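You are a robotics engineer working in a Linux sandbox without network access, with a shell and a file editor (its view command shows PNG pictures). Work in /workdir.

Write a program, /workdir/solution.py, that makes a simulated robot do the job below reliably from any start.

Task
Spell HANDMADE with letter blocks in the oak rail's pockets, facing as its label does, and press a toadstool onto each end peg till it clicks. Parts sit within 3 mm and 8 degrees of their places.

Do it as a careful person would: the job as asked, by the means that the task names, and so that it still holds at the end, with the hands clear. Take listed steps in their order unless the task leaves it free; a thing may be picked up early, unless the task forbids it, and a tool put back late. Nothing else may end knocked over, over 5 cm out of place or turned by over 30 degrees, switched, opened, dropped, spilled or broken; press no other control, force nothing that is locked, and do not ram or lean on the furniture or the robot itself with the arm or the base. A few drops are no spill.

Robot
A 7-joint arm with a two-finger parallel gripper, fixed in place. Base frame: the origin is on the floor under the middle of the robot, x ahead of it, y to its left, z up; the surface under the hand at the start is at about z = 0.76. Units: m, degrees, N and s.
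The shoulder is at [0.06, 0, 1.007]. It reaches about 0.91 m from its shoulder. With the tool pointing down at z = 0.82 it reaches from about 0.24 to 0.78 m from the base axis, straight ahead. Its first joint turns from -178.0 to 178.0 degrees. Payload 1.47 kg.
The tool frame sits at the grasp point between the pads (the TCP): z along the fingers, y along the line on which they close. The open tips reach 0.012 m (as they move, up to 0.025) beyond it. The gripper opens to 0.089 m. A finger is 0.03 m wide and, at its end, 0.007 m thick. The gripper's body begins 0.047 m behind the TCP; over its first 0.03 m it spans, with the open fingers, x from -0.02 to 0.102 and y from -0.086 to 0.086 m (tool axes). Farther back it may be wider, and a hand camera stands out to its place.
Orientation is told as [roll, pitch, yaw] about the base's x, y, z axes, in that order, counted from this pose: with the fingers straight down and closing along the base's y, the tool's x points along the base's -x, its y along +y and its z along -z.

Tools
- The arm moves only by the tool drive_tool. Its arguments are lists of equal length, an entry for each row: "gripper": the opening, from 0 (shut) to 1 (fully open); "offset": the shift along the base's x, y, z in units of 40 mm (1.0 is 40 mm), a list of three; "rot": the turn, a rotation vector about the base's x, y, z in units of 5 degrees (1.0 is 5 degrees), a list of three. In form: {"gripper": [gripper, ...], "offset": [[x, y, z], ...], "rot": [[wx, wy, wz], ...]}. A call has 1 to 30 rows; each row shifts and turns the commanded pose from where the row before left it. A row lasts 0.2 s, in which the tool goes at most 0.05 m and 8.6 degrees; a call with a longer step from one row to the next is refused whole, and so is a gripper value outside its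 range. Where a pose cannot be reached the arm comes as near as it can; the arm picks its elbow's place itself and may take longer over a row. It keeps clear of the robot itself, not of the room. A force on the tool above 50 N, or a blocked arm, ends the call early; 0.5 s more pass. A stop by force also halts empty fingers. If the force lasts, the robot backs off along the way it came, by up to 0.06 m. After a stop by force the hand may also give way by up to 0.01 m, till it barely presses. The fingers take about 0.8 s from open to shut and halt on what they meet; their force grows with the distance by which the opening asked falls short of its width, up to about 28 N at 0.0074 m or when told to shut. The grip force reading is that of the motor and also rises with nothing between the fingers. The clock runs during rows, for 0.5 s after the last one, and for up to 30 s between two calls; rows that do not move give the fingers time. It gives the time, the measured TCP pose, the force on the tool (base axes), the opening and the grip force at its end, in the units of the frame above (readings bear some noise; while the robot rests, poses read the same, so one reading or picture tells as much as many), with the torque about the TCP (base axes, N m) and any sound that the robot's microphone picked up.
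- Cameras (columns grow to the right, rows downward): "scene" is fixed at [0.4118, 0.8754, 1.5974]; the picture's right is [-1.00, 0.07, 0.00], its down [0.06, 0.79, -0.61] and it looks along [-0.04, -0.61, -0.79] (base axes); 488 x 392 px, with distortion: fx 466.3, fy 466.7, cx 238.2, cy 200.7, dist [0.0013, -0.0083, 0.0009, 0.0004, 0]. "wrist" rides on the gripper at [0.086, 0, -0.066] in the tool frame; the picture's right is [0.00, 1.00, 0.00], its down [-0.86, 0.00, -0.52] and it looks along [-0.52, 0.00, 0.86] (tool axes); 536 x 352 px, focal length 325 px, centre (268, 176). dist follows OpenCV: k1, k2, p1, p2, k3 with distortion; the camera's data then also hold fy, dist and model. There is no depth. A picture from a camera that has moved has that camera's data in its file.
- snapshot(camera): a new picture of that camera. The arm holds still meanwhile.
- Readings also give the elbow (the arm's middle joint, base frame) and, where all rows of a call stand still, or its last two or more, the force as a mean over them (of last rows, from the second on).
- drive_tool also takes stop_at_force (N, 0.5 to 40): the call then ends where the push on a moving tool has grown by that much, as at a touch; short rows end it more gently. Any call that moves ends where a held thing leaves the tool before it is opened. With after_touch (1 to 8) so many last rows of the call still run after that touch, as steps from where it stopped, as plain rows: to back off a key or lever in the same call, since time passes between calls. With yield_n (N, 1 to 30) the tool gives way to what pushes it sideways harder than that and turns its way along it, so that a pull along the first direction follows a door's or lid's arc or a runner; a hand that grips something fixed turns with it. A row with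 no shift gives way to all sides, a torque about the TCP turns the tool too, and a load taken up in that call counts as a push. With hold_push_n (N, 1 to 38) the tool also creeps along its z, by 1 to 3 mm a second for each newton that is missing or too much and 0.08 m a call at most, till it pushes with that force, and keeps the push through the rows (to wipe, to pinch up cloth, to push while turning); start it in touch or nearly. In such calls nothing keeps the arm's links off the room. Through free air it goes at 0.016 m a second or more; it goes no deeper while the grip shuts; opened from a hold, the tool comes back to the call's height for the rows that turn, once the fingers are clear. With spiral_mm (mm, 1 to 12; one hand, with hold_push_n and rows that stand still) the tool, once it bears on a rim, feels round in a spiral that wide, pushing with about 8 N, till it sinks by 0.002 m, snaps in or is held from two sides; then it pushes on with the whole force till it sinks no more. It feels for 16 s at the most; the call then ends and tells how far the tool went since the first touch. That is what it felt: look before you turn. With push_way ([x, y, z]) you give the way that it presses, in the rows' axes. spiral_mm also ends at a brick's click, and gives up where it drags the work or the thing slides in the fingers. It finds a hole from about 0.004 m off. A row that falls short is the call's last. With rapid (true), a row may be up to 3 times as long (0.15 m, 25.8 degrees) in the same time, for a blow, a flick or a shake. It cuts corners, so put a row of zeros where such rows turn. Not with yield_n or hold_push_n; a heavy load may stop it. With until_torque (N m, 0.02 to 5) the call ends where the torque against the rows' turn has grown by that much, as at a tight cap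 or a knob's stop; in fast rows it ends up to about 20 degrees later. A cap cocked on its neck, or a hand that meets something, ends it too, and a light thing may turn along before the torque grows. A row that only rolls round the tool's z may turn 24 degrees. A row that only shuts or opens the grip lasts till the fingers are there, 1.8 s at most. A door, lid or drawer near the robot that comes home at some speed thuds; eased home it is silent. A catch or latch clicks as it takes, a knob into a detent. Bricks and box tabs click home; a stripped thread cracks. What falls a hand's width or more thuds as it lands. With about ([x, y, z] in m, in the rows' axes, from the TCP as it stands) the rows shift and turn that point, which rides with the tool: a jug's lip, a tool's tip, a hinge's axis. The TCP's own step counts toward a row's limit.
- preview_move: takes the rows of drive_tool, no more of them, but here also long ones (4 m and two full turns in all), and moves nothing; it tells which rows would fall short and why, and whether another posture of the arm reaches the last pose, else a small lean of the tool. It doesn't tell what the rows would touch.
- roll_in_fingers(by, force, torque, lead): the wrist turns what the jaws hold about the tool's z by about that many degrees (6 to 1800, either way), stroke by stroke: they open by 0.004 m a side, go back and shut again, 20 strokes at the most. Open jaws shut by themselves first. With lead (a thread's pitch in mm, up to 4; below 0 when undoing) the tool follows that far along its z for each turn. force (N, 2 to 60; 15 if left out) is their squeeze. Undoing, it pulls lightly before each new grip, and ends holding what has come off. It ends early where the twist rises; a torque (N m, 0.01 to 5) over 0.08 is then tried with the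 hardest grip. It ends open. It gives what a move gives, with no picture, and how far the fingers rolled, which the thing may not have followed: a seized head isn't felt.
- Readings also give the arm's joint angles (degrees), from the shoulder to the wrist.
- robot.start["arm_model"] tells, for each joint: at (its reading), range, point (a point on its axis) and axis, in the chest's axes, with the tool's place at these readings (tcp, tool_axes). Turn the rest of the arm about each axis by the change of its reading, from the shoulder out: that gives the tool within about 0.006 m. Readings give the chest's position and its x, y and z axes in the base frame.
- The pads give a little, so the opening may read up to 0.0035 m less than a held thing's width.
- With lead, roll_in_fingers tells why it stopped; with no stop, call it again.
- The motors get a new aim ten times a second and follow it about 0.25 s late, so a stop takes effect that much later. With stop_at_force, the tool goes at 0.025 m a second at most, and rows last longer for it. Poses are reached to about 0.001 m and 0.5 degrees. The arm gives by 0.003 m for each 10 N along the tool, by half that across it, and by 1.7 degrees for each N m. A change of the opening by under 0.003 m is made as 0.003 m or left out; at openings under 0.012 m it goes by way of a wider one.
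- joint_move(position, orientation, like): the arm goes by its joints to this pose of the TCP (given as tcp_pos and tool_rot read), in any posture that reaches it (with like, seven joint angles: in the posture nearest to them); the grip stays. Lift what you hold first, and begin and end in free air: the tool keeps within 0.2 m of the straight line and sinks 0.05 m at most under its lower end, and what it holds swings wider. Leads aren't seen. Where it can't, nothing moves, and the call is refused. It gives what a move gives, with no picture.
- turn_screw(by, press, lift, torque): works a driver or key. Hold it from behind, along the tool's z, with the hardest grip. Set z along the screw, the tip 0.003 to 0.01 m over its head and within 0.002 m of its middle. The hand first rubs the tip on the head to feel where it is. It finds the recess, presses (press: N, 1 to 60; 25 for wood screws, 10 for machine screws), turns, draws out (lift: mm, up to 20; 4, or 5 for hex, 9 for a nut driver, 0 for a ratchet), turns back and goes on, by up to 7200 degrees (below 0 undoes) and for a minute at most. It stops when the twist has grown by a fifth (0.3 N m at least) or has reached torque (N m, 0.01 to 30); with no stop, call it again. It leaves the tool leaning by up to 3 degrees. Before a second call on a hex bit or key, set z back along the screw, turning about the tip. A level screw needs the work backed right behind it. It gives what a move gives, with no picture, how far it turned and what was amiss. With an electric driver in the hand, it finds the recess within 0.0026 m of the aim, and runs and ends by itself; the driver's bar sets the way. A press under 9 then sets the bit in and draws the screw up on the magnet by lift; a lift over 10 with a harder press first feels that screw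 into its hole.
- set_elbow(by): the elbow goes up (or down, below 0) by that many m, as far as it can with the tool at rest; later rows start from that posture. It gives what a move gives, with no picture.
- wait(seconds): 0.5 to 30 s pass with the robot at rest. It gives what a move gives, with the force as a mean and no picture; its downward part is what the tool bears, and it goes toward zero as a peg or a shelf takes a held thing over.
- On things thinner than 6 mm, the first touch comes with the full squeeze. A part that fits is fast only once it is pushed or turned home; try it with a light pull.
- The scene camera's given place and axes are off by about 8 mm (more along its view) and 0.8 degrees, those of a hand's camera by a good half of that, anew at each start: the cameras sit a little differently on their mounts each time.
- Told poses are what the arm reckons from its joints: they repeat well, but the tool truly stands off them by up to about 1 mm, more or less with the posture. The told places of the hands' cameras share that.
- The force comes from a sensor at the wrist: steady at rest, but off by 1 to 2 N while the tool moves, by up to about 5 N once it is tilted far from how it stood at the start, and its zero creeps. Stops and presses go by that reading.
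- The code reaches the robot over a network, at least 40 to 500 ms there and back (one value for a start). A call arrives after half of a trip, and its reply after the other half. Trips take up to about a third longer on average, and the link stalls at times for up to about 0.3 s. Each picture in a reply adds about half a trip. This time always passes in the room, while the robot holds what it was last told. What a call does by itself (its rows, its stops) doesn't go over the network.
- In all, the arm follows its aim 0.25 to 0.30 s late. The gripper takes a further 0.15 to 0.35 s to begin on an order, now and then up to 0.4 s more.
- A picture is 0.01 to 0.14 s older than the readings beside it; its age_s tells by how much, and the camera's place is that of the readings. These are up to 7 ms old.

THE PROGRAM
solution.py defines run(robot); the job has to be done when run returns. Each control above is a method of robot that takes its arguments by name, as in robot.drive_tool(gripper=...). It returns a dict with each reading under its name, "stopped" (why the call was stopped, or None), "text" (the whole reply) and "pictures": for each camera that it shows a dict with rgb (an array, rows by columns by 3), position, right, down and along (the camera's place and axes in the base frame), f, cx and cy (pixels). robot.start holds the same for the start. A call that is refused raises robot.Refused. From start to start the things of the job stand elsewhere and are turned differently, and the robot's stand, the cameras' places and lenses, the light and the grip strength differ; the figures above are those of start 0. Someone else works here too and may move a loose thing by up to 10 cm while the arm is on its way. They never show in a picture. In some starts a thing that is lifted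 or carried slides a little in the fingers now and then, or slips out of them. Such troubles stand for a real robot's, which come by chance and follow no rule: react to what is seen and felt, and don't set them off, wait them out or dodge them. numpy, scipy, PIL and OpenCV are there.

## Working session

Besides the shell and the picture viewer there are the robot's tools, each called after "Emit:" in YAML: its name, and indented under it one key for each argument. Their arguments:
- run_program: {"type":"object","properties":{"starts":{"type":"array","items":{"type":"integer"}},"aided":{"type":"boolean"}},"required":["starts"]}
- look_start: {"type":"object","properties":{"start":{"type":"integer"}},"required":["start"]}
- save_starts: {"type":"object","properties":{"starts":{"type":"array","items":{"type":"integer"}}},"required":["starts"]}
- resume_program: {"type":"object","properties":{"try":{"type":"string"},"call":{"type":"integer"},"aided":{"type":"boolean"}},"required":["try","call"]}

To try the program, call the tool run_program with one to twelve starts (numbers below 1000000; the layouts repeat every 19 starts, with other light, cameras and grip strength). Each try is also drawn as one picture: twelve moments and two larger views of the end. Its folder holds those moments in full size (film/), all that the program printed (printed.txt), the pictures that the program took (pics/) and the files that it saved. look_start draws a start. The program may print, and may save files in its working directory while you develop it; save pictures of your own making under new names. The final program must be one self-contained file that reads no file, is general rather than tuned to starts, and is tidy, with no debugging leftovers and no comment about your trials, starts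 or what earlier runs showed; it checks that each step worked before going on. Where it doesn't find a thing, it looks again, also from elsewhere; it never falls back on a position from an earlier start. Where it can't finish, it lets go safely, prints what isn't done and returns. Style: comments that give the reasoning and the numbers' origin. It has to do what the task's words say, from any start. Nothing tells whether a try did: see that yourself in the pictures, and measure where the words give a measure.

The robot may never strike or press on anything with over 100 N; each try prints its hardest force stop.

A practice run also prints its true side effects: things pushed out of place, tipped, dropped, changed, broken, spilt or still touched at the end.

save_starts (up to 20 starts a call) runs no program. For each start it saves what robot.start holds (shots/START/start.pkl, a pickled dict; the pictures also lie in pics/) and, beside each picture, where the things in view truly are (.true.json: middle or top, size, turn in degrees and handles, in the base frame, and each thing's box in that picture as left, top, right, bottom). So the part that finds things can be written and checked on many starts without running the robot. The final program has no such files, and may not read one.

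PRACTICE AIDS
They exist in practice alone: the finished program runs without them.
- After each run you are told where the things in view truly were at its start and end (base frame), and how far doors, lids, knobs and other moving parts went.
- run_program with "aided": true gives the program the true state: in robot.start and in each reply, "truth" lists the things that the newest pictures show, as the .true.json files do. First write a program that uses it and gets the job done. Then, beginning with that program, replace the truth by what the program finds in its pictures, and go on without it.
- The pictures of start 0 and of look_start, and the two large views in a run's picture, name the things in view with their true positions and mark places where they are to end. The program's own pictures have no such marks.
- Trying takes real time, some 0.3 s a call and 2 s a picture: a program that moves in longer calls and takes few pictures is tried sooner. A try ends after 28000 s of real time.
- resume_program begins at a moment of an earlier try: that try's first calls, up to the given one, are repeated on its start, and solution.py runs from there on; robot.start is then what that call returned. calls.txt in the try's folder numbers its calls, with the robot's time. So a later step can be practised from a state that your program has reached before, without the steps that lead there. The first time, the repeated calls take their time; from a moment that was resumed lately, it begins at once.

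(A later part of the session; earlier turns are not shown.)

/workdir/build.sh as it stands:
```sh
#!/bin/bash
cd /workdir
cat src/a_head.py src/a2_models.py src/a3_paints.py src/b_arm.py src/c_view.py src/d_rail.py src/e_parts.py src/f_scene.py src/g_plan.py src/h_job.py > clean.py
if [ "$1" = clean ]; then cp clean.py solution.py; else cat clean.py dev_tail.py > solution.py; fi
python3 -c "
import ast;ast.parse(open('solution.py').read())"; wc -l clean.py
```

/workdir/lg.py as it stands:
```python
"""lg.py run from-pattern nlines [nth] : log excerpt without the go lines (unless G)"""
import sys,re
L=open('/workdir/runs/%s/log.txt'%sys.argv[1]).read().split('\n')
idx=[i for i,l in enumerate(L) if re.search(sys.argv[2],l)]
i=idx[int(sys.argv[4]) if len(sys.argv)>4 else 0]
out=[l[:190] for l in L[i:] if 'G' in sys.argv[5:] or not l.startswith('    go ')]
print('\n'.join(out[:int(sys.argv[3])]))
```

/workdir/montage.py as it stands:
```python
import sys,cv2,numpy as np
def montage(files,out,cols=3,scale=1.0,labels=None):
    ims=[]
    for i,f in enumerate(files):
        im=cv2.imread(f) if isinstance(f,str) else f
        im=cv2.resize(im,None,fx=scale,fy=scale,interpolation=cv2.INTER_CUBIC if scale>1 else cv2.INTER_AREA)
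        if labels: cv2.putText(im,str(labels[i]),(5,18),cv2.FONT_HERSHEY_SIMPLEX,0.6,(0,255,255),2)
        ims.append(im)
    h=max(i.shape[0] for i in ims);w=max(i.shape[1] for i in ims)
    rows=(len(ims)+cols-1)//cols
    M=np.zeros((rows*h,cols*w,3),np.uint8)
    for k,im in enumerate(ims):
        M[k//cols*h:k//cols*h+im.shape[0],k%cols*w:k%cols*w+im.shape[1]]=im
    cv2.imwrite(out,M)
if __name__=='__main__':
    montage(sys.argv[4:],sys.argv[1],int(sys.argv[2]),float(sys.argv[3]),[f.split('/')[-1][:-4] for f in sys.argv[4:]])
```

```bash
cd /workdir; python3 lg.py 019_start3 "FAULT rail" 30 1 | cut -c1-230; echo; python3 lg.py 019_start9 "FILL 2" 22 | cut -c1-200; tail -14 runs/019_start9/log.txt
```

```text
FAULT rail [-23.8   2.9   0. ][0.  0.  4.1]
 INSERT
  PIC 35 wrist
    held D slid [-1.1  1.6 -0.1] [ 0.1 -0.   0.2] share 0.96 err [0.7 0.3 0.7] yaw -40/-39 tilt 11/11
    railfit [ 1.  -2.5 -0.8][ 0.   0.  -4.1] share 0.82 n 80 cross 0.00 n 6 worth 1
PRINT D: something is in the way
 PUT_BACK
 FIND_RAIL_AGAIN
  PIC 36 wrist
  PIC 37 wrist
  PIC 38 wrist
    railfit [ 0.3 -0.1 -0.4][ 0.   0.  -0.1] share 0.54 n 657 cross 0.14 n 144 worth -432
    railfit [45.4 -0.  -0.1][ 0.   0.  -0.1] share 0.55 n 648 cross 0.14 n 138 worth -430
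    railfit [-44.    0.1  -0.2][ 0.   0.  -0.1] share 0.50 n 657 cross 0.20 n 144 worth -527
    railfit [24.  16.9  0.1][ 0.   0.  -6.1] share 0.30 n 621 cross 0.42 n 132 worth -906
    railfit [67.6 12.9 -0.5][ 0.   0.  -5.7] share 0.27 n 600 cross 0.33 n 108 worth -917
    railfit [-18.7  21.1  -1.5][ 0.   0.  -6.3] share 0.23 n 611 cross 0.21 n 127 worth -982
    railfit [22.6  0.1  0.1][ 0.   0.  -0.1] share 0.70 n 657 cross 0.67 n 144 worth 109
    railfit [66.8 -0.1 -0.3][ 0.   0.  -0.1] share 0.61 n 622 cross 0.42 n 113 worth -237
    railfit [-21.5   0.1  -0.2][ 0.   0.  -0.1] share 0.58 n 657 cross 0.38 n 144 worth -250
    railfit [  62.  -136.4   -0.3][ 0.   0.  43.3] share 0.30 n 524 cross 0.35 n 110 worth -982
    railfit [  95.3 -105.6   -0.5][ 0.   0.  43.5] share 0.29 n 552 cross 0.28 n 109 worth -1005
    railfit [  30.2 -166.4   -0.5][ 0.  0. 43.] share 0.26 n 511 cross 0.28 n 100 worth -938
 SET_DOWN
  PIC 39 wrist
    held D slid [-0.1  0.1 -0.1] [-0.1 -0.  -0. ] share 1.00 err [ 1.  -0.5  0.7] yaw -44/-43 tilt 0/1
    railfit [-0.   0.1 -0.2][0.  0.  0.1] share 0.97 n 167 cross 0.94 n 35 worth 152
  PIC 40 wrist
    held D slid [ 0.3  0.1 -0.3] [-0.1  0.  -0. ] share 0.99 err [0.2 0.3 0.1] yaw -44/-43 tilt 0/1
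    railfit [0.  1.3 0.2][ 0.   0.  -0.1] share 1.00 n 9 cross 0.00 n 0 worth 9

FILL 2 N cpu 26
  PIC 28 wrist
    railfit [1.8 0.4 0.1][0.  0.  0.1] share 1.00 n 14 cross 1.00 n 3 worth 14
    GONE A None [-235.4  -39.8  -14.9][  -0.    -0.1 -173.7]
 PICK N [-373.4  -71.2  -15. ][ 0.   0.  58.7] lean 0->0 w 0.022 0.038 tilt 0->0 goal [-66.   0.  13.][0. 0. 0.] 2 cpu 27
  PIC 29 wrist
    railfit [0. 0. 0.][ 0.  0. -0.] share 0.00 n 0 cross 0.00 n 0 worth 0
PRINT N: things aren't as they were last seen
 PUT_BACK
FILL 2 N cpu 27
 SEARCH
 PICK N [-373.9  -71.   -14.9][ 0.   0.  58.4] lean 0->0 w 0.022 0.038 tilt 0->0 goal [-66.   0.  13.][0. 0. 0.] 2 cpu 27
  PIC 30 wrist
    railfit [0. 0. 0.][ 0.  0. -0.] share 0.00 n 0 cross 0.00 n 0 worth 0
  PIC 31 wrist
    held N slid [-0.   1.4 -0.3] [-0.  -0.4 -0.1] share 0.91 err [ 1.1 -0.3  0.4] yaw 14/14 tilt 0/0
 INSERT
  PIC 32 wrist
    held N slid [ 0.1 -1.4  0. ] [ 0.2 -0.2  0.1] share 0.99 err [ 1.  -0.1  0.4] yaw -45/-45 tilt 11/11
    railfit [-0.3  0.  -0.3][0.  0.  0.1] share 0.98 n 107 cross 1.00 n 16 worth 101
  PIC 33 wrist
    held N slid [-0.  -0.2 -0.4] [-0.  0.  0.] share 0.99 err [ 1.5 -0.4  0.7] yaw -45/-45 tilt 11/11
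 PUT_BACK
END cpu 52
   part E None [305.   17.9 -15.1][  -0.     0.  -106.5] margin 0.70 d 0.16
   part M None [ 90.5  88.2 -14.9][-0.   0.  -2.3] margin 0.83 d 0.21
   part D None [ 149.  -136.8  -14.8][  0.   -0.  145.2] margin 1.08 d 0.25
   part D 3 [-22.  -0.  13.][0. 0. 0.] margin 1.04 d inf
   part H 0 [-154.    0.   13.][ 0.  0. -0.] margin 0.51 d inf
   part N 2 [-66.  -0.  13.][0. 0. 0.] margin 0.93 d inf
   part W None [-310.3  -83.1  -15.2][-0.  -0.   5.5] margin 0.48 d 0.16
   part toadstool 8 [-203.     0.    23.5][ 0.   0.  19.9] margin 0.00 d inf
   part A 1 [-110.   -0.   13.][0. 0. 0.] margin 0.99 d inf
   part A None [-179.9  -82.6  -14.8][  -0.1    0.  -179.3] margin 0.99 d 0.19
   part toadstool 9 [203.    0.   23.5][0. 0. 0.] margin 0.00 d inf
   part F None [ -46.  -138.9  -15. ][ -0.   -0.  -20.7] margin 0.91 d inf
```

```bash
cd /workdir; ./build.sh; cp -r src src_019; cat chk.py
```

```text
2008 clean.py
"""summary of runs: chk.py prefix"""
import sys,glob,re
for d in sorted(glob.glob('/workdir/runs/%s*'%sys.argv[1]),key=lambda d:int(d.split('start')[-1])):
    try: L=open(d+'/log.txt').read()
    except Exception: print(d,'no log'); continue
    print(d.split('/')[-1],'pics',L.count('  PIC'),'picks',L.count(' PICK'),'setdown',L.count(' SET_DOWN'),'search',L.count(' SEARCH'),'railagain',L.count('FIND_RAIL'),'top',L.count('PRESS_ON_TOP'),'snap',L.count('heard: snap'),'heard',sorted(set(re.findall('heard: (.*)',L))-{'snap'}),
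      'ins tries',[s.split(' RELEASE')[0].count("'stop_at_force': 6") for s in L.split(' INSERT')[1:]],'peg',[s.split(' RELEASE')[0].count("'stop_at_force': 5") for s in L.split(' PRESS_ON\n')[1:]],'TB' if 'Traceback' in L else '',re.findall('END (.*)',L))
```

Emit:
run_program:
  starts: [114,115,116,117,118,119,120,121,122,123,124,125]

```text
start 114: the program ran to its end; ended at 1478 s after 714 calls; force stops 0; side effects: none; picture: runs/020_start114/film.png
truly, at the start (base frame, m): oak sign rail middle [0.551, 0.368, 0.785], turned -47.0 degrees; red letter block middle [0.736, 0.315, 0.785], turned -21.0 degrees; blue letter block middle [0.255, 0.438, 0.785], turned -85.0 degrees; green letter block middle [0.425, 0.37, 0.785], turned 87.0 degrees; orange letter block middle [0.62, 0.19, 0.785], turned 12.0 degrees; purple letter block middle [0.353, 0.416, 0.785], turned 47.0 degrees; blue letter block middle [0.644, 0.134, 0.785], turned -9.0 degrees; orange letter block middle [0.466, 0.276, 0.785], turned -148.0 degrees; pink letter block middle [0.67, 0.372, 0.785], turned 8.0 degrees; wooden toadstool middle [0.248, 0.615, 0.783], turned -46.0 degrees; wooden toadstool middle [0.767, 0.122, 0.783], turned 44.0 degrees; black letter block middle [0.254, 0.523, 0.785], turned -39.0 degrees; teal letter block middle [0.403, 0.297, 0.785], turned -65.0 degrees
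truly, at the end (base frame, m): oak sign rail middle [0.551, 0.367, 0.785], turned -47.0 degrees; red letter block middle [0.446, 0.479, 0.813], turned -47.0 degrees; blue letter block middle [0.475, 0.446, 0.813], turned -47.0 degrees; green letter block middle [0.506, 0.415, 0.813], turned -47.0 degrees; orange letter block middle [0.62, 0.19, 0.785], turned 12.0 degrees; purple letter block middle [0.566, 0.35, 0.813], turned -47.0 degrees; blue letter block middle [0.596, 0.318, 0.813], turned -46.0 degrees; orange letter block middle [0.466, 0.276, 0.785], turned -148.0 degrees; pink letter block middle [0.656, 0.254, 0.813], turned -47.0 degrees; wooden toadstool middle [0.411, 0.515, 0.824], turned -153.0 degrees; wooden toadstool middle [0.69, 0.219, 0.824], turned -163.0 degrees; black letter block middle [0.254, 0.523, 0.785], turned -39.0 degrees; teal letter block middle [0.403, 0.297, 0.785], turned -65.0 degrees; bag of carded green buttons middle [0.535, 0.585, 0.765], turned -31.0 degrees; bag of carded blue buttons middle [0.445, 0.693, 0.765], turned -50.0 degrees; cream gift card middle [0.633, 0.478, 0.76], turned -31.0 degrees
D: none was found
D: none was found
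D: none was found
D: none was found
D: none was found
D: none was found
D: none was found
D: none was found
D: none was found
D: none was found
D: none was found
D: none was found
Not done: D (place 4), D (place 7)

start 115: the program ran to its end; ended at 467 s after 225 calls; force stops 0; side effects: none; picture: runs/020_start115/film.png
truly, at the start (base frame, m): oak sign rail middle [0.318, 0.365, 0.785], turned -47.0 degrees; red letter block middle [0.598, 0.118, 0.785], turned -140.0 degrees; blue letter block middle [0.008, 0.472, 0.785], turned -176.0 degrees; green letter block middle [0.5, 0.317, 0.785], turned 114.0 degrees; orange letter block middle [0.587, 0.037, 0.785], turned 143.0 degrees; purple letter block middle [0.036, 0.533, 0.785], turned 57.0 degrees; blue letter block middle [0.385, 0.19, 0.785], turned -144.0 degrees; orange letter block middle [0.091, 0.383, 0.785], turned -172.0 degrees; pink letter block middle [0.407, 0.127, 0.785], turned 149.0 degrees; wooden toadstool middle [0.138, 0.567, 0.783], turned 62.0 degrees; wooden toadstool middle [0.531, 0.157, 0.783], turned -52.0 degrees; weighing bowl middle [0.675, 0.223, 0.783], turned -45.0 degrees; teal letter block middle [0.226, 0.262, 0.785], turned -65.0 degrees; blue gift card middle [0.573, 0.354, 0.76], turned -54.0 degrees
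truly, at the end (base frame, m): oak sign rail middle [0.319, 0.365, 0.785], turned -47.0 degrees; red letter block middle [0.214, 0.477, 0.813], turned -46.0 degrees; blue letter block middle [0.244, 0.445, 0.813], turned -47.0 degrees; green letter block middle [0.274, 0.413, 0.813], turned -46.0 degrees; orange letter block middle [0.395, 0.285, 0.813], turned -46.0 degrees; purple letter block middle [0.335, 0.349, 0.813], turned -47.0 degrees; blue letter block middle [0.364, 0.318, 0.813], turned -47.0 degrees; orange letter block middle [0.304, 0.381, 0.813], turned -46.0 degrees; pink letter block middle [0.424, 0.252, 0.813], turned -47.0 degrees; wooden toadstool middle [0.18, 0.513, 0.824], turned 36.0 degrees; wooden toadstool middle [0.458, 0.217, 0.824], turned -19.0 degrees; black letter block middle [0.078, 0.488, 0.785], turned -39.0 degrees; teal letter block middle [0.226, 0.262, 0.785], turned -65.0 degrees; bag of carded green buttons middle [0.358, 0.55, 0.765], turned -31.0 degrees; bag of carded blue buttons middle [0.268, 0.658, 0.765], turned -50.0 degrees; cream gift card middle [0.456, 0.442, 0.76], turned -31.0 degrees
HANDMADE is spelt and both toadstools have clicked home.

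start 116: the program ran to its end; ended at 548 s after 270 calls; force stops 0; side effects: none; picture: runs/020_start116/film.png
truly, at the start (base frame, m): oak sign rail middle [0.322, 0.378, 0.785], turned -45.0 degrees; red letter block middle [0.453, 0.103, 0.785], turned -93.0 degrees; blue letter block middle [0.106, 0.544, 0.785], turned -87.0 degrees; green letter block middle [0.292, 0.295, 0.785], turned -163.0 degrees; orange letter block middle [0.57, 0.143, 0.785], turned 151.0 degrees; purple letter block middle [0.442, 0.354, 0.785], turned -137.0 degrees; blue letter block middle [0.339, 0.255, 0.785], turned 177.0 degrees; orange letter block middle [0.128, 0.396, 0.785], turned -105.0 degrees; pink letter block middle [0.271, 0.203, 0.785], turned 149.0 degrees; wooden toadstool middle [0.068, 0.617, 0.783], turned -92.0 degrees; wooden toadstool middle [0.366, 0.191, 0.783], turned -121.0 degrees; teal letter block middle [0.191, 0.297, 0.785], turned -65.0 degrees; cream gift card middle [0.421, 0.477, 0.76], turned -31.0 degrees; bag of carded green buttons middle [0.323, 0.585, 0.765], turned -31.0 degrees; blue gift card middle [0.537, 0.389, 0.76], turned -54.0 degrees; marker pen middle [0.477, 0.605, 0.769], turned 35.0 degrees
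truly, at the end (base frame, m): oak sign rail middle [0.323, 0.379, 0.785], turned -45.0 degrees; red letter block middle [0.213, 0.488, 0.813], turned -44.0 degrees; blue letter block middle [0.245, 0.457, 0.813], turned -45.0 degrees; green letter block middle [0.276, 0.426, 0.813], turned -45.0 degrees; purple letter block middle [0.338, 0.363, 0.813], turned -45.0 degrees; orange letter block middle [0.307, 0.395, 0.813], turned -45.0 degrees; wooden toadstool middle [0.179, 0.522, 0.824], turned -116.0 degrees; black letter block middle [0.042, 0.523, 0.785], turned -39.0 degrees; teal letter block middle [0.191, 0.297, 0.785], turned -65.0 degrees; bag of carded green buttons middle [0.323, 0.585, 0.765], turned -31.0 degrees; bag of carded blue buttons middle [0.233, 0.693, 0.765], turned -50.0 degrees; cream gift card middle [0.421, 0.477, 0.76], turned -31.0 degrees; thread spool middle [0.399, 0.697, 0.781], turned -45.0 degrees; bag of carded red buttons middle [0.208, 0.81, 0.765], turned -41.0 degrees; marker pen middle [0.477, 0.605, 0.769], turned 35.0 degrees; blue gift card middle [0.537, 0.389, 0.76], turned -54.0 degrees
E: it slipped out of the fingers
HANDMADE is spelt and both toadstools have clicked home.

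start 117: the program ran to its end; ended at 497 s after 224 calls; force stops 0; side effects: none; picture: runs/020_start117/film.png
truly, at the start (base frame, m): oak sign rail middle [0.479, 0.421, 0.785], turned -44.0 degrees; red letter block middle [0.647, 0.173, 0.785], turned 171.0 degrees; blue letter block middle [0.222, 0.631, 0.785], turned 98.0 degrees; green letter block middle [0.483, 0.523, 0.785], turned 59.0 degrees; orange letter block middle [0.631, 0.375, 0.785], turned 100.0 degrees; purple letter block middle [0.256, 0.764, 0.785], turned -119.0 degrees; blue letter block middle [0.445, 0.315, 0.785], turned 158.0 degrees; orange letter block middle [0.129, 0.571, 0.785], turned 114.0 degrees; pink letter block middle [0.48, 0.243, 0.785], turned -161.0 degrees; wooden toadstool middle [0.268, 0.464, 0.783], turned 142.0 degrees; wooden toadstool middle [0.527, 0.186, 0.783], turned 138.0 degrees; black letter block middle [0.184, 0.594, 0.785], turned -39.0 degrees; teal letter block middle [0.332, 0.368, 0.785], turned -65.0 degrees
truly, at the end (base frame, m): oak sign rail middle [0.479, 0.42, 0.785], turned -44.0 degrees; red letter block middle [0.368, 0.527, 0.813], turned -44.0 degrees; blue letter block middle [0.526, 0.374, 0.813], turned -44.0 degrees; green letter block middle [0.432, 0.466, 0.813], turned -44.0 degrees; orange letter block middle [0.463, 0.436, 0.813], turned -43.0 degrees; purple letter block middle [0.494, 0.405, 0.813], turned -44.0 degrees; blue letter block middle [0.4, 0.496, 0.813], turned -44.0 degrees; orange letter block middle [0.559, 0.344, 0.813], turned -44.0 degrees; pink letter block middle [0.59, 0.313, 0.813], turned -43.0 degrees; wooden toadstool middle [0.332, 0.561, 0.824], turned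 157.0 degrees; wooden toadstool middle [0.625, 0.279, 0.824], turned 74.0 degrees; teal letter block middle [0.332, 0.368, 0.785], turned -65.0 degrees; black letter block middle [0.184, 0.594, 0.785], turned -39.0 degrees; bag of carded green buttons middle [0.464, 0.656, 0.765], turned -31.0 degrees; bag of carded blue buttons middle [0.374, 0.764, 0.765], turned -50.0 degrees; cream gift card middle [0.562, 0.548, 0.76], turned -31.0 degrees
HANDMADE is spelt and both toadstools have clicked home.

start 118: the program ran to its end; ended at 442 s after 225 calls; force stops 0; side effects: none; picture: runs/020_start118/film.png
truly, at the start (base frame, m): oak sign rail middle [0.423, 0.356, 0.785], turned -46.0 degrees; red letter block middle [0.649, 0.142, 0.785], turned -16.0 degrees; blue letter block middle [0.322, 0.335, 0.785], turned 87.0 degrees; green letter block middle [0.421, 0.247, 0.785], turned 100.0 degrees; orange letter block middle [0.332, 0.206, 0.785], turned 106.0 degrees; purple letter block middle [0.206, 0.454, 0.785], turned -159.0 degrees; blue letter block middle [0.229, 0.377, 0.785], turned -6.0 degrees; orange letter block middle [0.586, 0.138, 0.785], turned -54.0 degrees; pink letter block middle [0.522, 0.365, 0.785], turned -164.0 degrees; wooden toadstool middle [0.142, 0.421, 0.783], turned -26.0 degrees; wooden toadstool middle [0.416, 0.16, 0.783], turned 159.0 degrees; teal letter block middle [0.297, 0.262, 0.785], turned -65.0 degrees; bag of carded green buttons middle [0.429, 0.55, 0.765], turned -31.0 degrees; cream gift card middle [0.527, 0.442, 0.76], turned -31.0 degrees; black letter block middle [0.148, 0.488, 0.785], turned -39.0 degrees; blue gift card middle [0.643, 0.354, 0.76], turned -54.0 degrees
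truly, at the end (base frame, m): oak sign rail middle [0.424, 0.356, 0.785], turned -46.0 degrees; red letter block middle [0.318, 0.467, 0.813], turned -46.0 degrees; blue letter block middle [0.348, 0.436, 0.813], turned -46.0 degrees; green letter block middle [0.379, 0.404, 0.813], turned -46.0 degrees; orange letter block middle [0.41, 0.372, 0.813], turned -46.0 degrees; purple letter block middle [0.439, 0.34, 0.813], turned -46.0 degrees; blue letter block middle [0.47, 0.309, 0.813], turned -46.0 degrees; orange letter block middle [0.501, 0.277, 0.813], turned -46.0 degrees; pink letter block middle [0.531, 0.246, 0.813], turned -46.0 degrees; wooden toadstool middle [0.283, 0.502, 0.824], turned 87.0 degrees; wooden toadstool middle [0.565, 0.21, 0.824], turned 113.0 degrees; black letter block middle [0.148, 0.488, 0.785], turned -39.0 degrees; bag of carded green buttons middle [0.429, 0.55, 0.765], turned -31.0 degrees; bag of carded blue buttons middle [0.339, 0.658, 0.765], turned -50.0 degrees; cream gift card middle [0.527, 0.442, 0.76], turned -31.0 degrees; bag of carded red buttons middle [0.314, 0.774, 0.765], turned -41.0 degrees
HANDMADE is spelt and both toadstools have clicked home.

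start 119: the program ran to its end; ended at 554 s after 270 calls; force stops 0; side effects: none; picture: runs/020_start119/film.png
truly, at the start (base frame, m): oak sign rail middle [0.293, 0.411, 0.785], turned -44.0 degrees; red letter block middle [0.397, 0.168, 0.785], turned -38.0 degrees; blue letter block middle [0.086, 0.51, 0.785], turned -141.0 degrees; green letter block middle [-0.035, 0.604, 0.785], turned 169.0 degrees; orange letter block middle [0.273, 0.214, 0.785], turned 141.0 degrees; purple letter block middle [0.091, 0.735, 0.785], turned -142.0 degrees; blue letter block middle [0.265, 0.306, 0.785], turned 131.0 degrees; orange letter block middle [0.217, 0.357, 0.785], turned -76.0 degrees; pink letter block middle [0.429, 0.379, 0.785], turned 106.0 degrees; wooden toadstool middle [0.132, 0.43, 0.783], turned 4.0 degrees; wooden toadstool middle [0.559, 0.173, 0.783], turned 110.0 degrees; weighing bowl middle [0.604, 0.294, 0.783], turned -45.0 degrees; teal letter block middle [0.155, 0.332, 0.785], turned -65.0 degrees
truly, at the end (base frame, m): oak sign rail middle [0.293, 0.411, 0.785], turned -44.0 degrees; red letter block middle [0.183, 0.518, 0.813], turned -44.0 degrees; blue letter block middle [0.215, 0.488, 0.813], turned -44.0 degrees; green letter block middle [0.246, 0.457, 0.813], turned -44.0 degrees; purple letter block middle [0.309, 0.396, 0.813], turned -44.0 degrees; orange letter block middle [0.278, 0.426, 0.813], turned -44.0 degrees; wooden toadstool middle [0.148, 0.553, 0.824], turned -43.0 degrees; teal letter block middle [0.155, 0.332, 0.785], turned -65.0 degrees; black letter block middle [0.007, 0.559, 0.785], turned -39.0 degrees; bag of carded green buttons middle [0.288, 0.62, 0.765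], turned -31.0 degrees; bag of carded blue buttons middle [0.198, 0.728, 0.765], turned -50.0 degrees; cream gift card middle [0.385, 0.513, 0.76], turned -31.0 degrees; thread spool middle [0.364, 0.732, 0.781], turned -45.0 degrees; marker pen middle [0.442, 0.64, 0.769], turned 35.0 degrees; bag of carded red buttons middle [0.173, 0.845, 0.765], turned -41.0 degrees; blue gift card middle [0.502, 0.424, 0.76], turned -54.0 degrees
E: it slipped out of the fingers
toadstool: it slipped out of the fingers
toadstool: it slipped out of the fingers
HANDMADE is spelt and both toadstools have clicked home.

start 120: the program ran to its end; ended at 455 s after 230 calls; force stops 0; side effects: none; picture: runs/020_start120/film.png
truly, at the start (base frame, m): oak sign rail middle [0.472, 0.383, 0.785], turned -43.0 degrees; red letter block middle [0.679, 0.067, 0.785], turned 140.0 degrees; blue letter block middle [0.4, 0.317, 0.785], turned 11.0 degrees; green letter block middle [0.337, 0.41, 0.785], turned 154.0 degrees; orange letter block middle [0.502, 0.184, 0.785], turned -175.0 degrees; purple letter block middle [0.224, 0.401, 0.785], turned -123.0 degrees; blue letter block middle [0.262, 0.36, 0.785], turned 9.0 degrees; orange letter block middle [0.199, 0.471, 0.785], turned -133.0 degrees; pink letter block middle [0.619, 0.341, 0.785], turned -19.0 degrees; wooden toadstool middle [0.273, 0.464, 0.783], turned 108.0 degrees; wooden toadstool middle [0.452, 0.257, 0.783], turned -42.0 degrees; teal letter block middle [0.332, 0.297, 0.785], turned -65.0 degrees
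truly, at the end (base frame, m): oak sign rail middle [0.472, 0.384, 0.785], turned -43.0 degrees; red letter block middle [0.361, 0.49, 0.813], turned -43.0 degrees; blue letter block middle [0.392, 0.46, 0.813], turned -43.0 degrees; green letter block middle [0.425, 0.43, 0.813], turned -44.0 degrees; orange letter block middle [0.456, 0.4, 0.813], turned -43.0 degrees; purple letter block middle [0.488, 0.369, 0.813], turned -44.0 degrees; blue letter block middle [0.52, 0.339, 0.813], turned -43.0 degrees; orange letter block middle [0.552, 0.309, 0.813], turned -43.0 degrees; pink letter block middle [0.584, 0.278, 0.813], turned -43.0 degrees; wooden toadstool middle [0.325, 0.524, 0.824], turned 26.0 degrees; wooden toadstool middle [0.619, 0.245, 0.824], turned 95.0 degrees; black letter block middle [0.184, 0.523, 0.785], turned -39.0 degrees; teal letter block middle [0.332, 0.297, 0.785], turned -65.0 degrees; bag of carded green buttons middle [0.464, 0.585, 0.765], turned -31.0 degrees; bag of carded blue buttons middle [0.374, 0.693, 0.765], turned -50.0 degrees; cream gift card middle [0.562, 0.478, 0.76], turned -31.0 degrees
HANDMADE is spelt and both toadstools have clicked home.

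start 121: the program ran to its end; ended at 513 s after 229 calls; force stops 0; side effects: none; picture: runs/020_start121/film.png
truly, at the start (base frame, m): oak sign rail middle [0.392, 0.449, 0.785], turned -45.0 degrees; red letter block middle [0.542, 0.423, 0.785], turned -124.0 degrees; blue letter block middle [0.083, 0.557, 0.785], turned -82.0 degrees; green letter block middle [0.204, 0.516, 0.785], turned 120.0 degrees; orange letter block middle [0.468, 0.172, 0.785], turned 127.0 degrees; purple letter block middle [0.415, 0.526, 0.785], turned 96.0 degrees; blue letter block middle [0.407, 0.303, 0.785], turned -137.0 degrees; orange letter block middle [0.157, 0.464, 0.785], turned -85.0 degrees; pink letter block middle [0.563, 0.114, 0.785], turned 72.0 degrees; wooden toadstool middle [0.156, 0.687, 0.783], turned 136.0 degrees; wooden toadstool middle [0.458, 0.269, 0.783], turned -151.0 degrees; teal letter block middle [0.261, 0.368, 0.785], turned -65.0 degrees; black letter block middle [0.113, 0.594, 0.785], turned -39.0 degrees
truly, at the end (base frame, m): oak sign rail middle [0.392, 0.449, 0.785], turned -45.0 degrees; red letter block middle [0.283, 0.558, 0.813], turned -46.0 degrees; blue letter block middle [0.314, 0.527, 0.813], turned -45.0 degrees; green letter block middle [0.346, 0.496, 0.813], turned -45.0 degrees; orange letter block middle [0.471, 0.372, 0.813], turned -45.0 degrees; purple letter block middle [0.408, 0.434, 0.813], turned -45.0 degrees; blue letter block middle [0.439, 0.403, 0.813], turned -46.0 degrees; orange letter block middle [0.376, 0.465, 0.813], turned -45.0 degrees; pink letter block middle [0.502, 0.341, 0.813], turned -44.0 degrees; wooden toadstool middle [0.248, 0.592, 0.824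], turned -149.0 degrees; wooden toadstool middle [0.536, 0.306, 0.824], turned -76.0 degrees; black letter block middle [0.113, 0.594, 0.785], turned -39.0 degrees; teal letter block middle [0.261, 0.368, 0.785], turned -65.0 degrees; bag of carded green buttons middle [0.394, 0.656, 0.765], turned -31.0 degrees; bag of carded blue buttons middle [0.304, 0.764, 0.765], turned -50.0 degrees; cream gift card middle [0.491, 0.548, 0.76], turned -31.0 degrees
HANDMADE is spelt and both toadstools have clicked home.

start 122: the program ran to its end; ended at 592 s after 264 calls; force stops 0; side effects: none; picture: runs/020_start122/film.png
truly, at the start (base frame, m): oak sign rail middle [0.357, 0.343, 0.785], turned -45.0 degrees; red letter block middle [0.417, 0.167, 0.785], turned -167.0 degrees; blue letter block middle [0.162, 0.576, 0.785], turned -150.0 degrees; green letter block middle [0.308, 0.291, 0.785], turned -32.0 degrees; orange letter block middle [0.524, 0.295, 0.785], turned -23.0 degrees; purple letter block middle [0.289, 0.222, 0.785], turned -145.0 degrees; blue letter block middle [0.37, 0.211, 0.785], turned 158.0 degrees; orange letter block middle [0.461, 0.338, 0.785], turned 51.0 degrees; pink letter block middle [0.467, 0.132, 0.785], turned -102.0 degrees; wooden toadstool middle [0.026, 0.525, 0.783], turned -140.0 degrees; wooden toadstool middle [0.561, 0.135, 0.783], turned -131.0 degrees; teal letter block middle [0.226, 0.262, 0.785], turned -65.0 degrees; cream gift card middle [0.456, 0.442, 0.76], turned -31.0 degrees; bag of carded green buttons middle [0.358, 0.55, 0.765], turned -31.0 degrees; black letter block middle [0.078, 0.488, 0.785], turned -39.0 degrees; blue gift card middle [0.573, 0.354, 0.76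], turned -54.0 degrees
truly, at the end (base frame, m): oak sign rail middle [0.357, 0.342, 0.785], turned -45.0 degrees; red letter block middle [0.249, 0.451, 0.813], turned -45.0 degrees; blue letter block middle [0.28, 0.421, 0.813], turned -45.0 degrees; green letter block middle [0.311, 0.389, 0.813], turned -45.0 degrees; orange letter block middle [0.435, 0.264, 0.813], turned -45.0 degrees; purple letter block middle [0.373, 0.326, 0.813], turned -45.0 degrees; blue letter block middle [0.405, 0.296, 0.813], turned -45.0 degrees; orange letter block middle [0.341, 0.358, 0.813], turned -45.0 degrees; pink letter block middle [0.466, 0.234, 0.813], turned -45.0 degrees; wooden toadstool middle [0.214, 0.486, 0.824], turned 152.0 degrees; wooden toadstool middle [0.501, 0.199, 0.824], turned -96.0 degrees; teal letter block middle [0.226, 0.262, 0.785], turned -65.0 degrees; weighing bowl middle [0.675, 0.223, 0.783], turned -45.0 degrees; blue gift card middle [0.573, 0.354, 0.76], turned -54.0 degrees; cream gift card middle [0.456, 0.442, 0.76], turned -31.0 degrees; ink pad middle [0.655, 0.436, 0.768], turned -45.0 degrees
M: it slipped out of the fingers
sign: it found no way there; nothing moved
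HANDMADE is spelt and both toadstools have clicked home.

start 123: the program ran to its end; ended at 422 s after 222 calls; force stops 0; side effects: none; picture: runs/020_start123/film.png
truly, at the start (base frame, m): oak sign rail middle [0.284, 0.401, 0.785], turned -45.0 degrees; red letter block middle [0.245, 0.246, 0.785], turned 125.0 degrees; blue letter block middle [0.1, 0.468, 0.785], turned 136.0 degrees; green letter block middle [-0.031, 0.612, 0.785], turned 14.0 degrees; orange letter block middle [0.297, 0.198, 0.785], turned 101.0 degrees; purple letter block middle [0.412, 0.398, 0.785], turned -47.0 degrees; blue letter block middle [0.482, 0.345, 0.785], turned -113.0 degrees; orange letter block middle [0.197, 0.37, 0.785], turned 69.0 degrees; pink letter block middle [0.516, 0.198, 0.785], turned -151.0 degrees; wooden toadstool middle [0.092, 0.601, 0.783], turned -71.0 degrees; wooden toadstool middle [0.464, 0.114, 0.783], turned -99.0 degrees; weighing bowl middle [0.604, 0.294, 0.783], turned -45.0 degrees; teal letter block middle [0.155, 0.332, 0.785], turned -65.0 degrees; blue gift card middle [0.502, 0.424, 0.76], turned -54.0 degrees
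truly, at the end (base frame, m): oak sign rail middle [0.285, 0.401, 0.785], turned -44.0 degrees; red letter block middle [0.175, 0.508, 0.813], turned -44.0 degrees; blue letter block middle [0.207, 0.478, 0.813], turned -44.0 degrees; green letter block middle [0.237, 0.447, 0.813], turned -44.0 degrees; orange letter block middle [0.364, 0.323, 0.813], turned -44.0 degrees; purple letter block middle [0.301, 0.385, 0.813], turned -43.0 degrees; blue letter block middle [0.332, 0.354, 0.813], turned -44.0 degrees; orange letter block middle [0.27, 0.416, 0.813], turned -44.0 degrees; pink letter block middle [0.395, 0.293, 0.813], turned -45.0 degrees; wooden toadstool middle [0.14, 0.543, 0.824], turned -96.0 degrees; wooden toadstool middle [0.43, 0.258, 0.824], turned 176.0 degrees; teal letter block middle [0.155, 0.332, 0.785], turned -65.0 degrees; black letter block middle [0.007, 0.559, 0.785], turned -39.0 degrees; bag of carded green buttons middle [0.288, 0.62, 0.765], turned -31.0 degrees; bag of carded blue buttons middle [0.198, 0.728, 0.765], turned -50.0 degrees; cream gift card middle [0.385, 0.513, 0.76], turned -31.0 degrees
HANDMADE is spelt and both toadstools have clicked home.

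start 124: the program ran to its end; ended at 446 s after 225 calls; force stops 0; side effects: none; picture: runs/020_start124/film.png
truly, at the start (base frame, m): oak sign rail middle [0.4, 0.375, 0.785], turned -44.0 degrees; red letter block middle [0.574, 0.08, 0.785], turned 6.0 degrees; blue letter block middle [0.274, 0.374, 0.785], turned -168.0 degrees; green letter block middle [0.405, 0.186, 0.785], turned -104.0 degrees; orange letter block middle [0.329, 0.235, 0.785], turned 33.0 degrees; purple letter block middle [0.163, 0.583, 0.785], turned -148.0 degrees; blue letter block middle [0.53, 0.35, 0.785], turned -34.0 degrees; orange letter block middle [0.122, 0.429, 0.785], turned -132.0 degrees; pink letter block middle [0.622, 0.188, 0.785], turned 57.0 degrees; wooden toadstool middle [0.202, 0.353, 0.783], turned 149.0 degrees; wooden toadstool middle [0.517, 0.135, 0.783], turned -132.0 degrees
truly, at the end (base frame, m): oak sign rail middle [0.4, 0.373, 0.785], turned -44.0 degrees; red letter block middle [0.29, 0.481, 0.813], turned -44.0 degrees; blue letter block middle [0.322, 0.45, 0.813], turned -44.0 degrees; green letter block middle [0.353, 0.42, 0.813], turned -45.0 degrees; orange letter block middle [0.384, 0.388, 0.813], turned -44.0 degrees; purple letter block middle [0.416, 0.357, 0.813], turned -44.0 degrees; wooden toadstool middle [0.255, 0.515, 0.824], turned -95.0 degrees; teal letter block middle [0.262, 0.297, 0.785], turned -65.0 degrees; black letter block middle [0.113, 0.523, 0.785], turned -39.0 degrees; bag of carded green buttons middle [0.394, 0.585, 0.765], turned -31.0 degrees; bag of carded blue buttons middle [0.304, 0.693, 0.765], turned -50.0 degrees; cream gift card middle [0.491, 0.477,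 0.76], turned -31.0 degrees; thread spool middle [0.47, 0.697, 0.781], turned -45.0 degrees; marker pen middle [0.548, 0.605, 0.769], turned 35.0 degrees; bag of carded red buttons middle [0.279, 0.81, 0.765], turned -41.0 degrees; blue gift card middle [0.608, 0.389, 0.76], turned -54.0 degrees
HANDMADE is spelt and both toadstools have clicked home.

start 125: the program ran to its end; ended at 437 s after 226 calls; force stops 0; side effects: none; picture: runs/020_start125/film.png
truly, at the start (base frame, m): oak sign rail middle [0.463, 0.449, 0.785], turned -45.0 degrees; red letter block middle [0.71, 0.257, 0.785], turned 114.0 degrees; blue letter block middle [0.17, 0.525, 0.785], turned -31.0 degrees; green letter block middle [0.368, 0.444, 0.785], turned 80.0 degrees; orange letter block middle [0.521, 0.251, 0.785], turned 20.0 degrees; purple letter block middle [0.257, 0.549, 0.785], turned 73.0 degrees; blue letter block middle [0.259, 0.464, 0.785], turned 72.0 degrees; orange letter block middle [0.293, 0.419, 0.785], turned -63.0 degrees; pink letter block middle [0.403, 0.302, 0.785], turned -170.0 degrees; wooden toadstool middle [0.263, 0.713, 0.783], turned -148.0 degrees; wooden toadstool middle [0.453, 0.342, 0.783], turned 38.0 degrees; black letter block middle [0.184, 0.594, 0.785], turned -39.0 degrees; teal letter block middle [0.332, 0.368, 0.785], turned -65.0 degrees; bag of carded green buttons middle [0.464, 0.656, 0.765], turned -31.0 degrees
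truly, at the end (base frame, m): oak sign rail middle [0.462, 0.448, 0.785], turned -45.0 degrees; red letter block middle [0.353, 0.557, 0.813], turned -45.0 degrees; blue letter block middle [0.509, 0.401, 0.813], turned -45.0 degrees; green letter block middle [0.416, 0.495, 0.813], turned -45.0 degrees; orange letter block middle [0.54, 0.37, 0.813], turned -45.0 degrees; purple letter block middle [0.478, 0.432, 0.813], turned -45.0 degrees; blue letter block middle [0.385, 0.526, 0.813], turned -45.0 degrees; orange letter block middle [0.447, 0.463, 0.813], turned -45.0 degrees; pink letter block middle [0.571, 0.339, 0.813], turned -45.0 degrees; wooden toadstool middle [0.318, 0.591, 0.824], turned -73.0 degrees; wooden toadstool middle [0.606, 0.305, 0.824], turned 93.0 degrees; black letter block middle [0.184, 0.594, 0.785], turned -39.0 degrees; teal letter block middle [0.332, 0.368, 0.785], turned -65.0 degrees; bag of carded green buttons middle [0.464, 0.656, 0.765], turned -31.0 degrees; bag of carded blue buttons middle [0.374, 0.764, 0.765], turned -50.0 degrees; cream gift card middle [0.562, 0.548, 0.76], turned -31.0 degrees
HANDMADE is spelt and both toadstools have clicked home.
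```

```bash
cd /workdir; python3 chk.py 020; cat show.py; head -50 runs/020_start114/log.txt | grep -v "go t" | cut -c1-200; python3 show.py 020_start114 3 1 0 1 2 3 4 5 6 7 8
```

```text
020_start114 pics 299 picks 8 setdown 0 search 12 railagain 0 top 0 snap 2 heard [] ins tries [1, 1, 1, 1, 1, 1] peg [1, 1]  ['cpu 212']
020_start115 pics 71 picks 10 setdown 0 search 0 railagain 0 top 0 snap 2 heard [] ins tries [1, 1, 1, 1, 1, 1, 1, 1] peg [1, 1]  ['cpu 40']
020_start116 pics 85 picks 13 setdown 2 search 1 railagain 0 top 0 snap 2 heard ['thud'] ins tries [1, 1, 1, 1, 1, 1, 1, 0, 1] peg [1, 1]  ['cpu 44']
020_start117 pics 69 picks 10 setdown 0 search 0 railagain 0 top 0 snap 2 heard [] ins tries [1, 1, 1, 1, 1, 1, 1, 1] peg [1, 1]  ['cpu 37']
020_start118 pics 70 picks 10 setdown 0 search 0 railagain 0 top 0 snap 2 heard [] ins tries [1, 1, 1, 1, 1, 1, 1, 1] peg [1, 1]  ['cpu 38']
020_start119 pics 85 picks 13 setdown 1 search 3 railagain 0 top 0 snap 2 heard [] ins tries [1, 1, 1, 1, 1, 1, 1, 1] peg [1, 0, 1]  ['cpu 46']
020_start120 pics 73 picks 10 setdown 0 search 1 railagain 0 top 0 snap 2 heard [] ins tries [1, 1, 1, 1, 1, 1, 1, 1] peg [1, 1]  ['cpu 39']
020_start121 pics 72 picks 10 setdown 0 search 0 railagain 0 top 0 snap 2 heard [] ins tries [1, 1, 1, 1, 1, 1, 1, 1] peg [1, 2]  ['cpu 36']
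020_start122 pics 83 picks 13 setdown 2 search 1 railagain 0 top 0 snap 2 heard ['thud'] ins tries [1, 1, 1, 1, 0, 1, 1, 1, 1] peg [1, 1]  ['cpu 41']
020_start123 pics 70 picks 10 setdown 0 search 0 railagain 0 top 0 snap 2 heard [] ins tries [1, 1, 1, 1, 1, 1, 1, 1] peg [1, 1]  ['cpu 37']
020_start124 pics 69 picks 10 setdown 0 search 0 railagain 0 top 0 snap 2 heard [] ins tries [1, 1, 1, 1, 1, 1, 1, 1] peg [1, 1]  ['cpu 38']
020_start125 pics 70 picks 10 setdown 0 search 0 railagain 0 top 0 snap 2 heard [] ins tries [1, 1, 1, 1, 1, 1, 1, 1] peg [1, 1]  ['cpu 37']
"""show.py run cols zoom n n n ...: pictures with the parts as believed AFTER the picture"""
from lib import *
from montage import montage
P=load_pics(sys.argv[1]);ims=[];z=float(sys.argv[3]);ns=[int(a) for a in sys.argv[4:]]
for n in ns:
    v=view_of(P[n]);Q=P[min(n+1,len(P)-1)];E=[]
    if Q['rail'] is not None and P[n]['camera']=='wrist':
        parts=[(k,(P[n]['tool']@Q['in_hand'] if any(h2 and k2==k for k2,_,_,h2 in P[n]['parts']) and (h or norm(f[:3,3]-(P[n]['tool']@Q['in_hand'])[:3,3])<.03) else f)) for k,f,s,h in Q['parts'] if not h or any(h2 for _,_,_,h2 in P[n]['parts'])]
        sol=[solids(k,f) for k,f in parts]
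        E=[rail_edges(v,Q['rail'],2,sum(sol,[]))]
        for i,(k,f) in enumerate(parts): E+=part_edges(v,k,f,2,sum(sol[:i]+sol[i+1:],[rail_box(Q['rail'])]))
    ims.append(overlay(v,E,z=z))
montage(ims,'v/a.png',int(sys.argv[2]),1.0,ns)
 STRAIGHTEN
  PIC 0 scene
  PIC 1 wrist
  PIC 2 wrist
  PIC 3 wrist
  PIC 4 wrist
  PIC 5 wrist
  PIC 6 wrist
  PIC 7 wrist
  PIC 8 wrist
  PIC 9 wrist
  PIC 10 wrist
  PIC 11 wrist
  PIC 12 wrist
    NEW F [ -49.9 -156.4  -15. ][ -0.    0.  -18.6]
    NEW A [233.9 -93.  -15. ][-0.  -0.  35.9]
    NEW N [-87.5 -91.3 -15. ][ -0.   0. -46.]
    NEW A [-253.3 -168.6  -15. ][  0.   -0.  -38.2]
    NEW W [-315.8 -110.4  -15. ][0. 0. 8.]
    NEW toadstool [328.5 -11.4 -16.5][ 0.   0.  46.8]
    NEW H [165.  98. -15.][-0. -0. 26.]
    NEW E [ 78.7  89.  -15. ][ 0.   0.  54.1]
SURVEY rail [550.2  367.23 799.93] -46.78306132714939 mount [ 3.81 -3.13 -4.39] [-0.27  0.22  0.11]
   part F None [ -49.8 -157.   -15. ][ -0.    0.  -18.2] margin 0.51 d 0.23
   part A None [234.3 -93.9 -15.1][-0.  -0.  38.2] margin 0.51 d 0.32
   part N None [-88.1 -91.2 -15.1][  0.    0.  133.9] margin 0.75 d 0.21
   part A None [-255.3 -169.1  -15. ][ -0.   -0.  -38.5] margin 0.53 d 0.32
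   part W None [-316.3 -110.4  -15.1][0.  0.  8.4] margin 0.50 d 0.34
   part toadstool None [328.5 -11.4 -16.5][ 0.   0.  46.8] margin 0.00 d 0.32
   part H None [165.  98. -15.][-0. -0. 26.] margin 0.39 d 0.24
   part E None [ 79.   89.2 -15. ][ 0.   0.  54.7] margin 0.59 d 0.36
FILL 0 H cpu 15
 PICK H [165.  98. -15.][-0. -0. 26.] lean 15->15 w 0.022 0.038 tilt 0->0 goal [-154.    0.   13.][0. 0. 0.] 0 cpu 15
  PIC 13 wrist
    railfit [-0.7 -0.3  0.3][0.  0.  0.1] share 0.96 n 84 cross 0.87 n 23 worth 75
```

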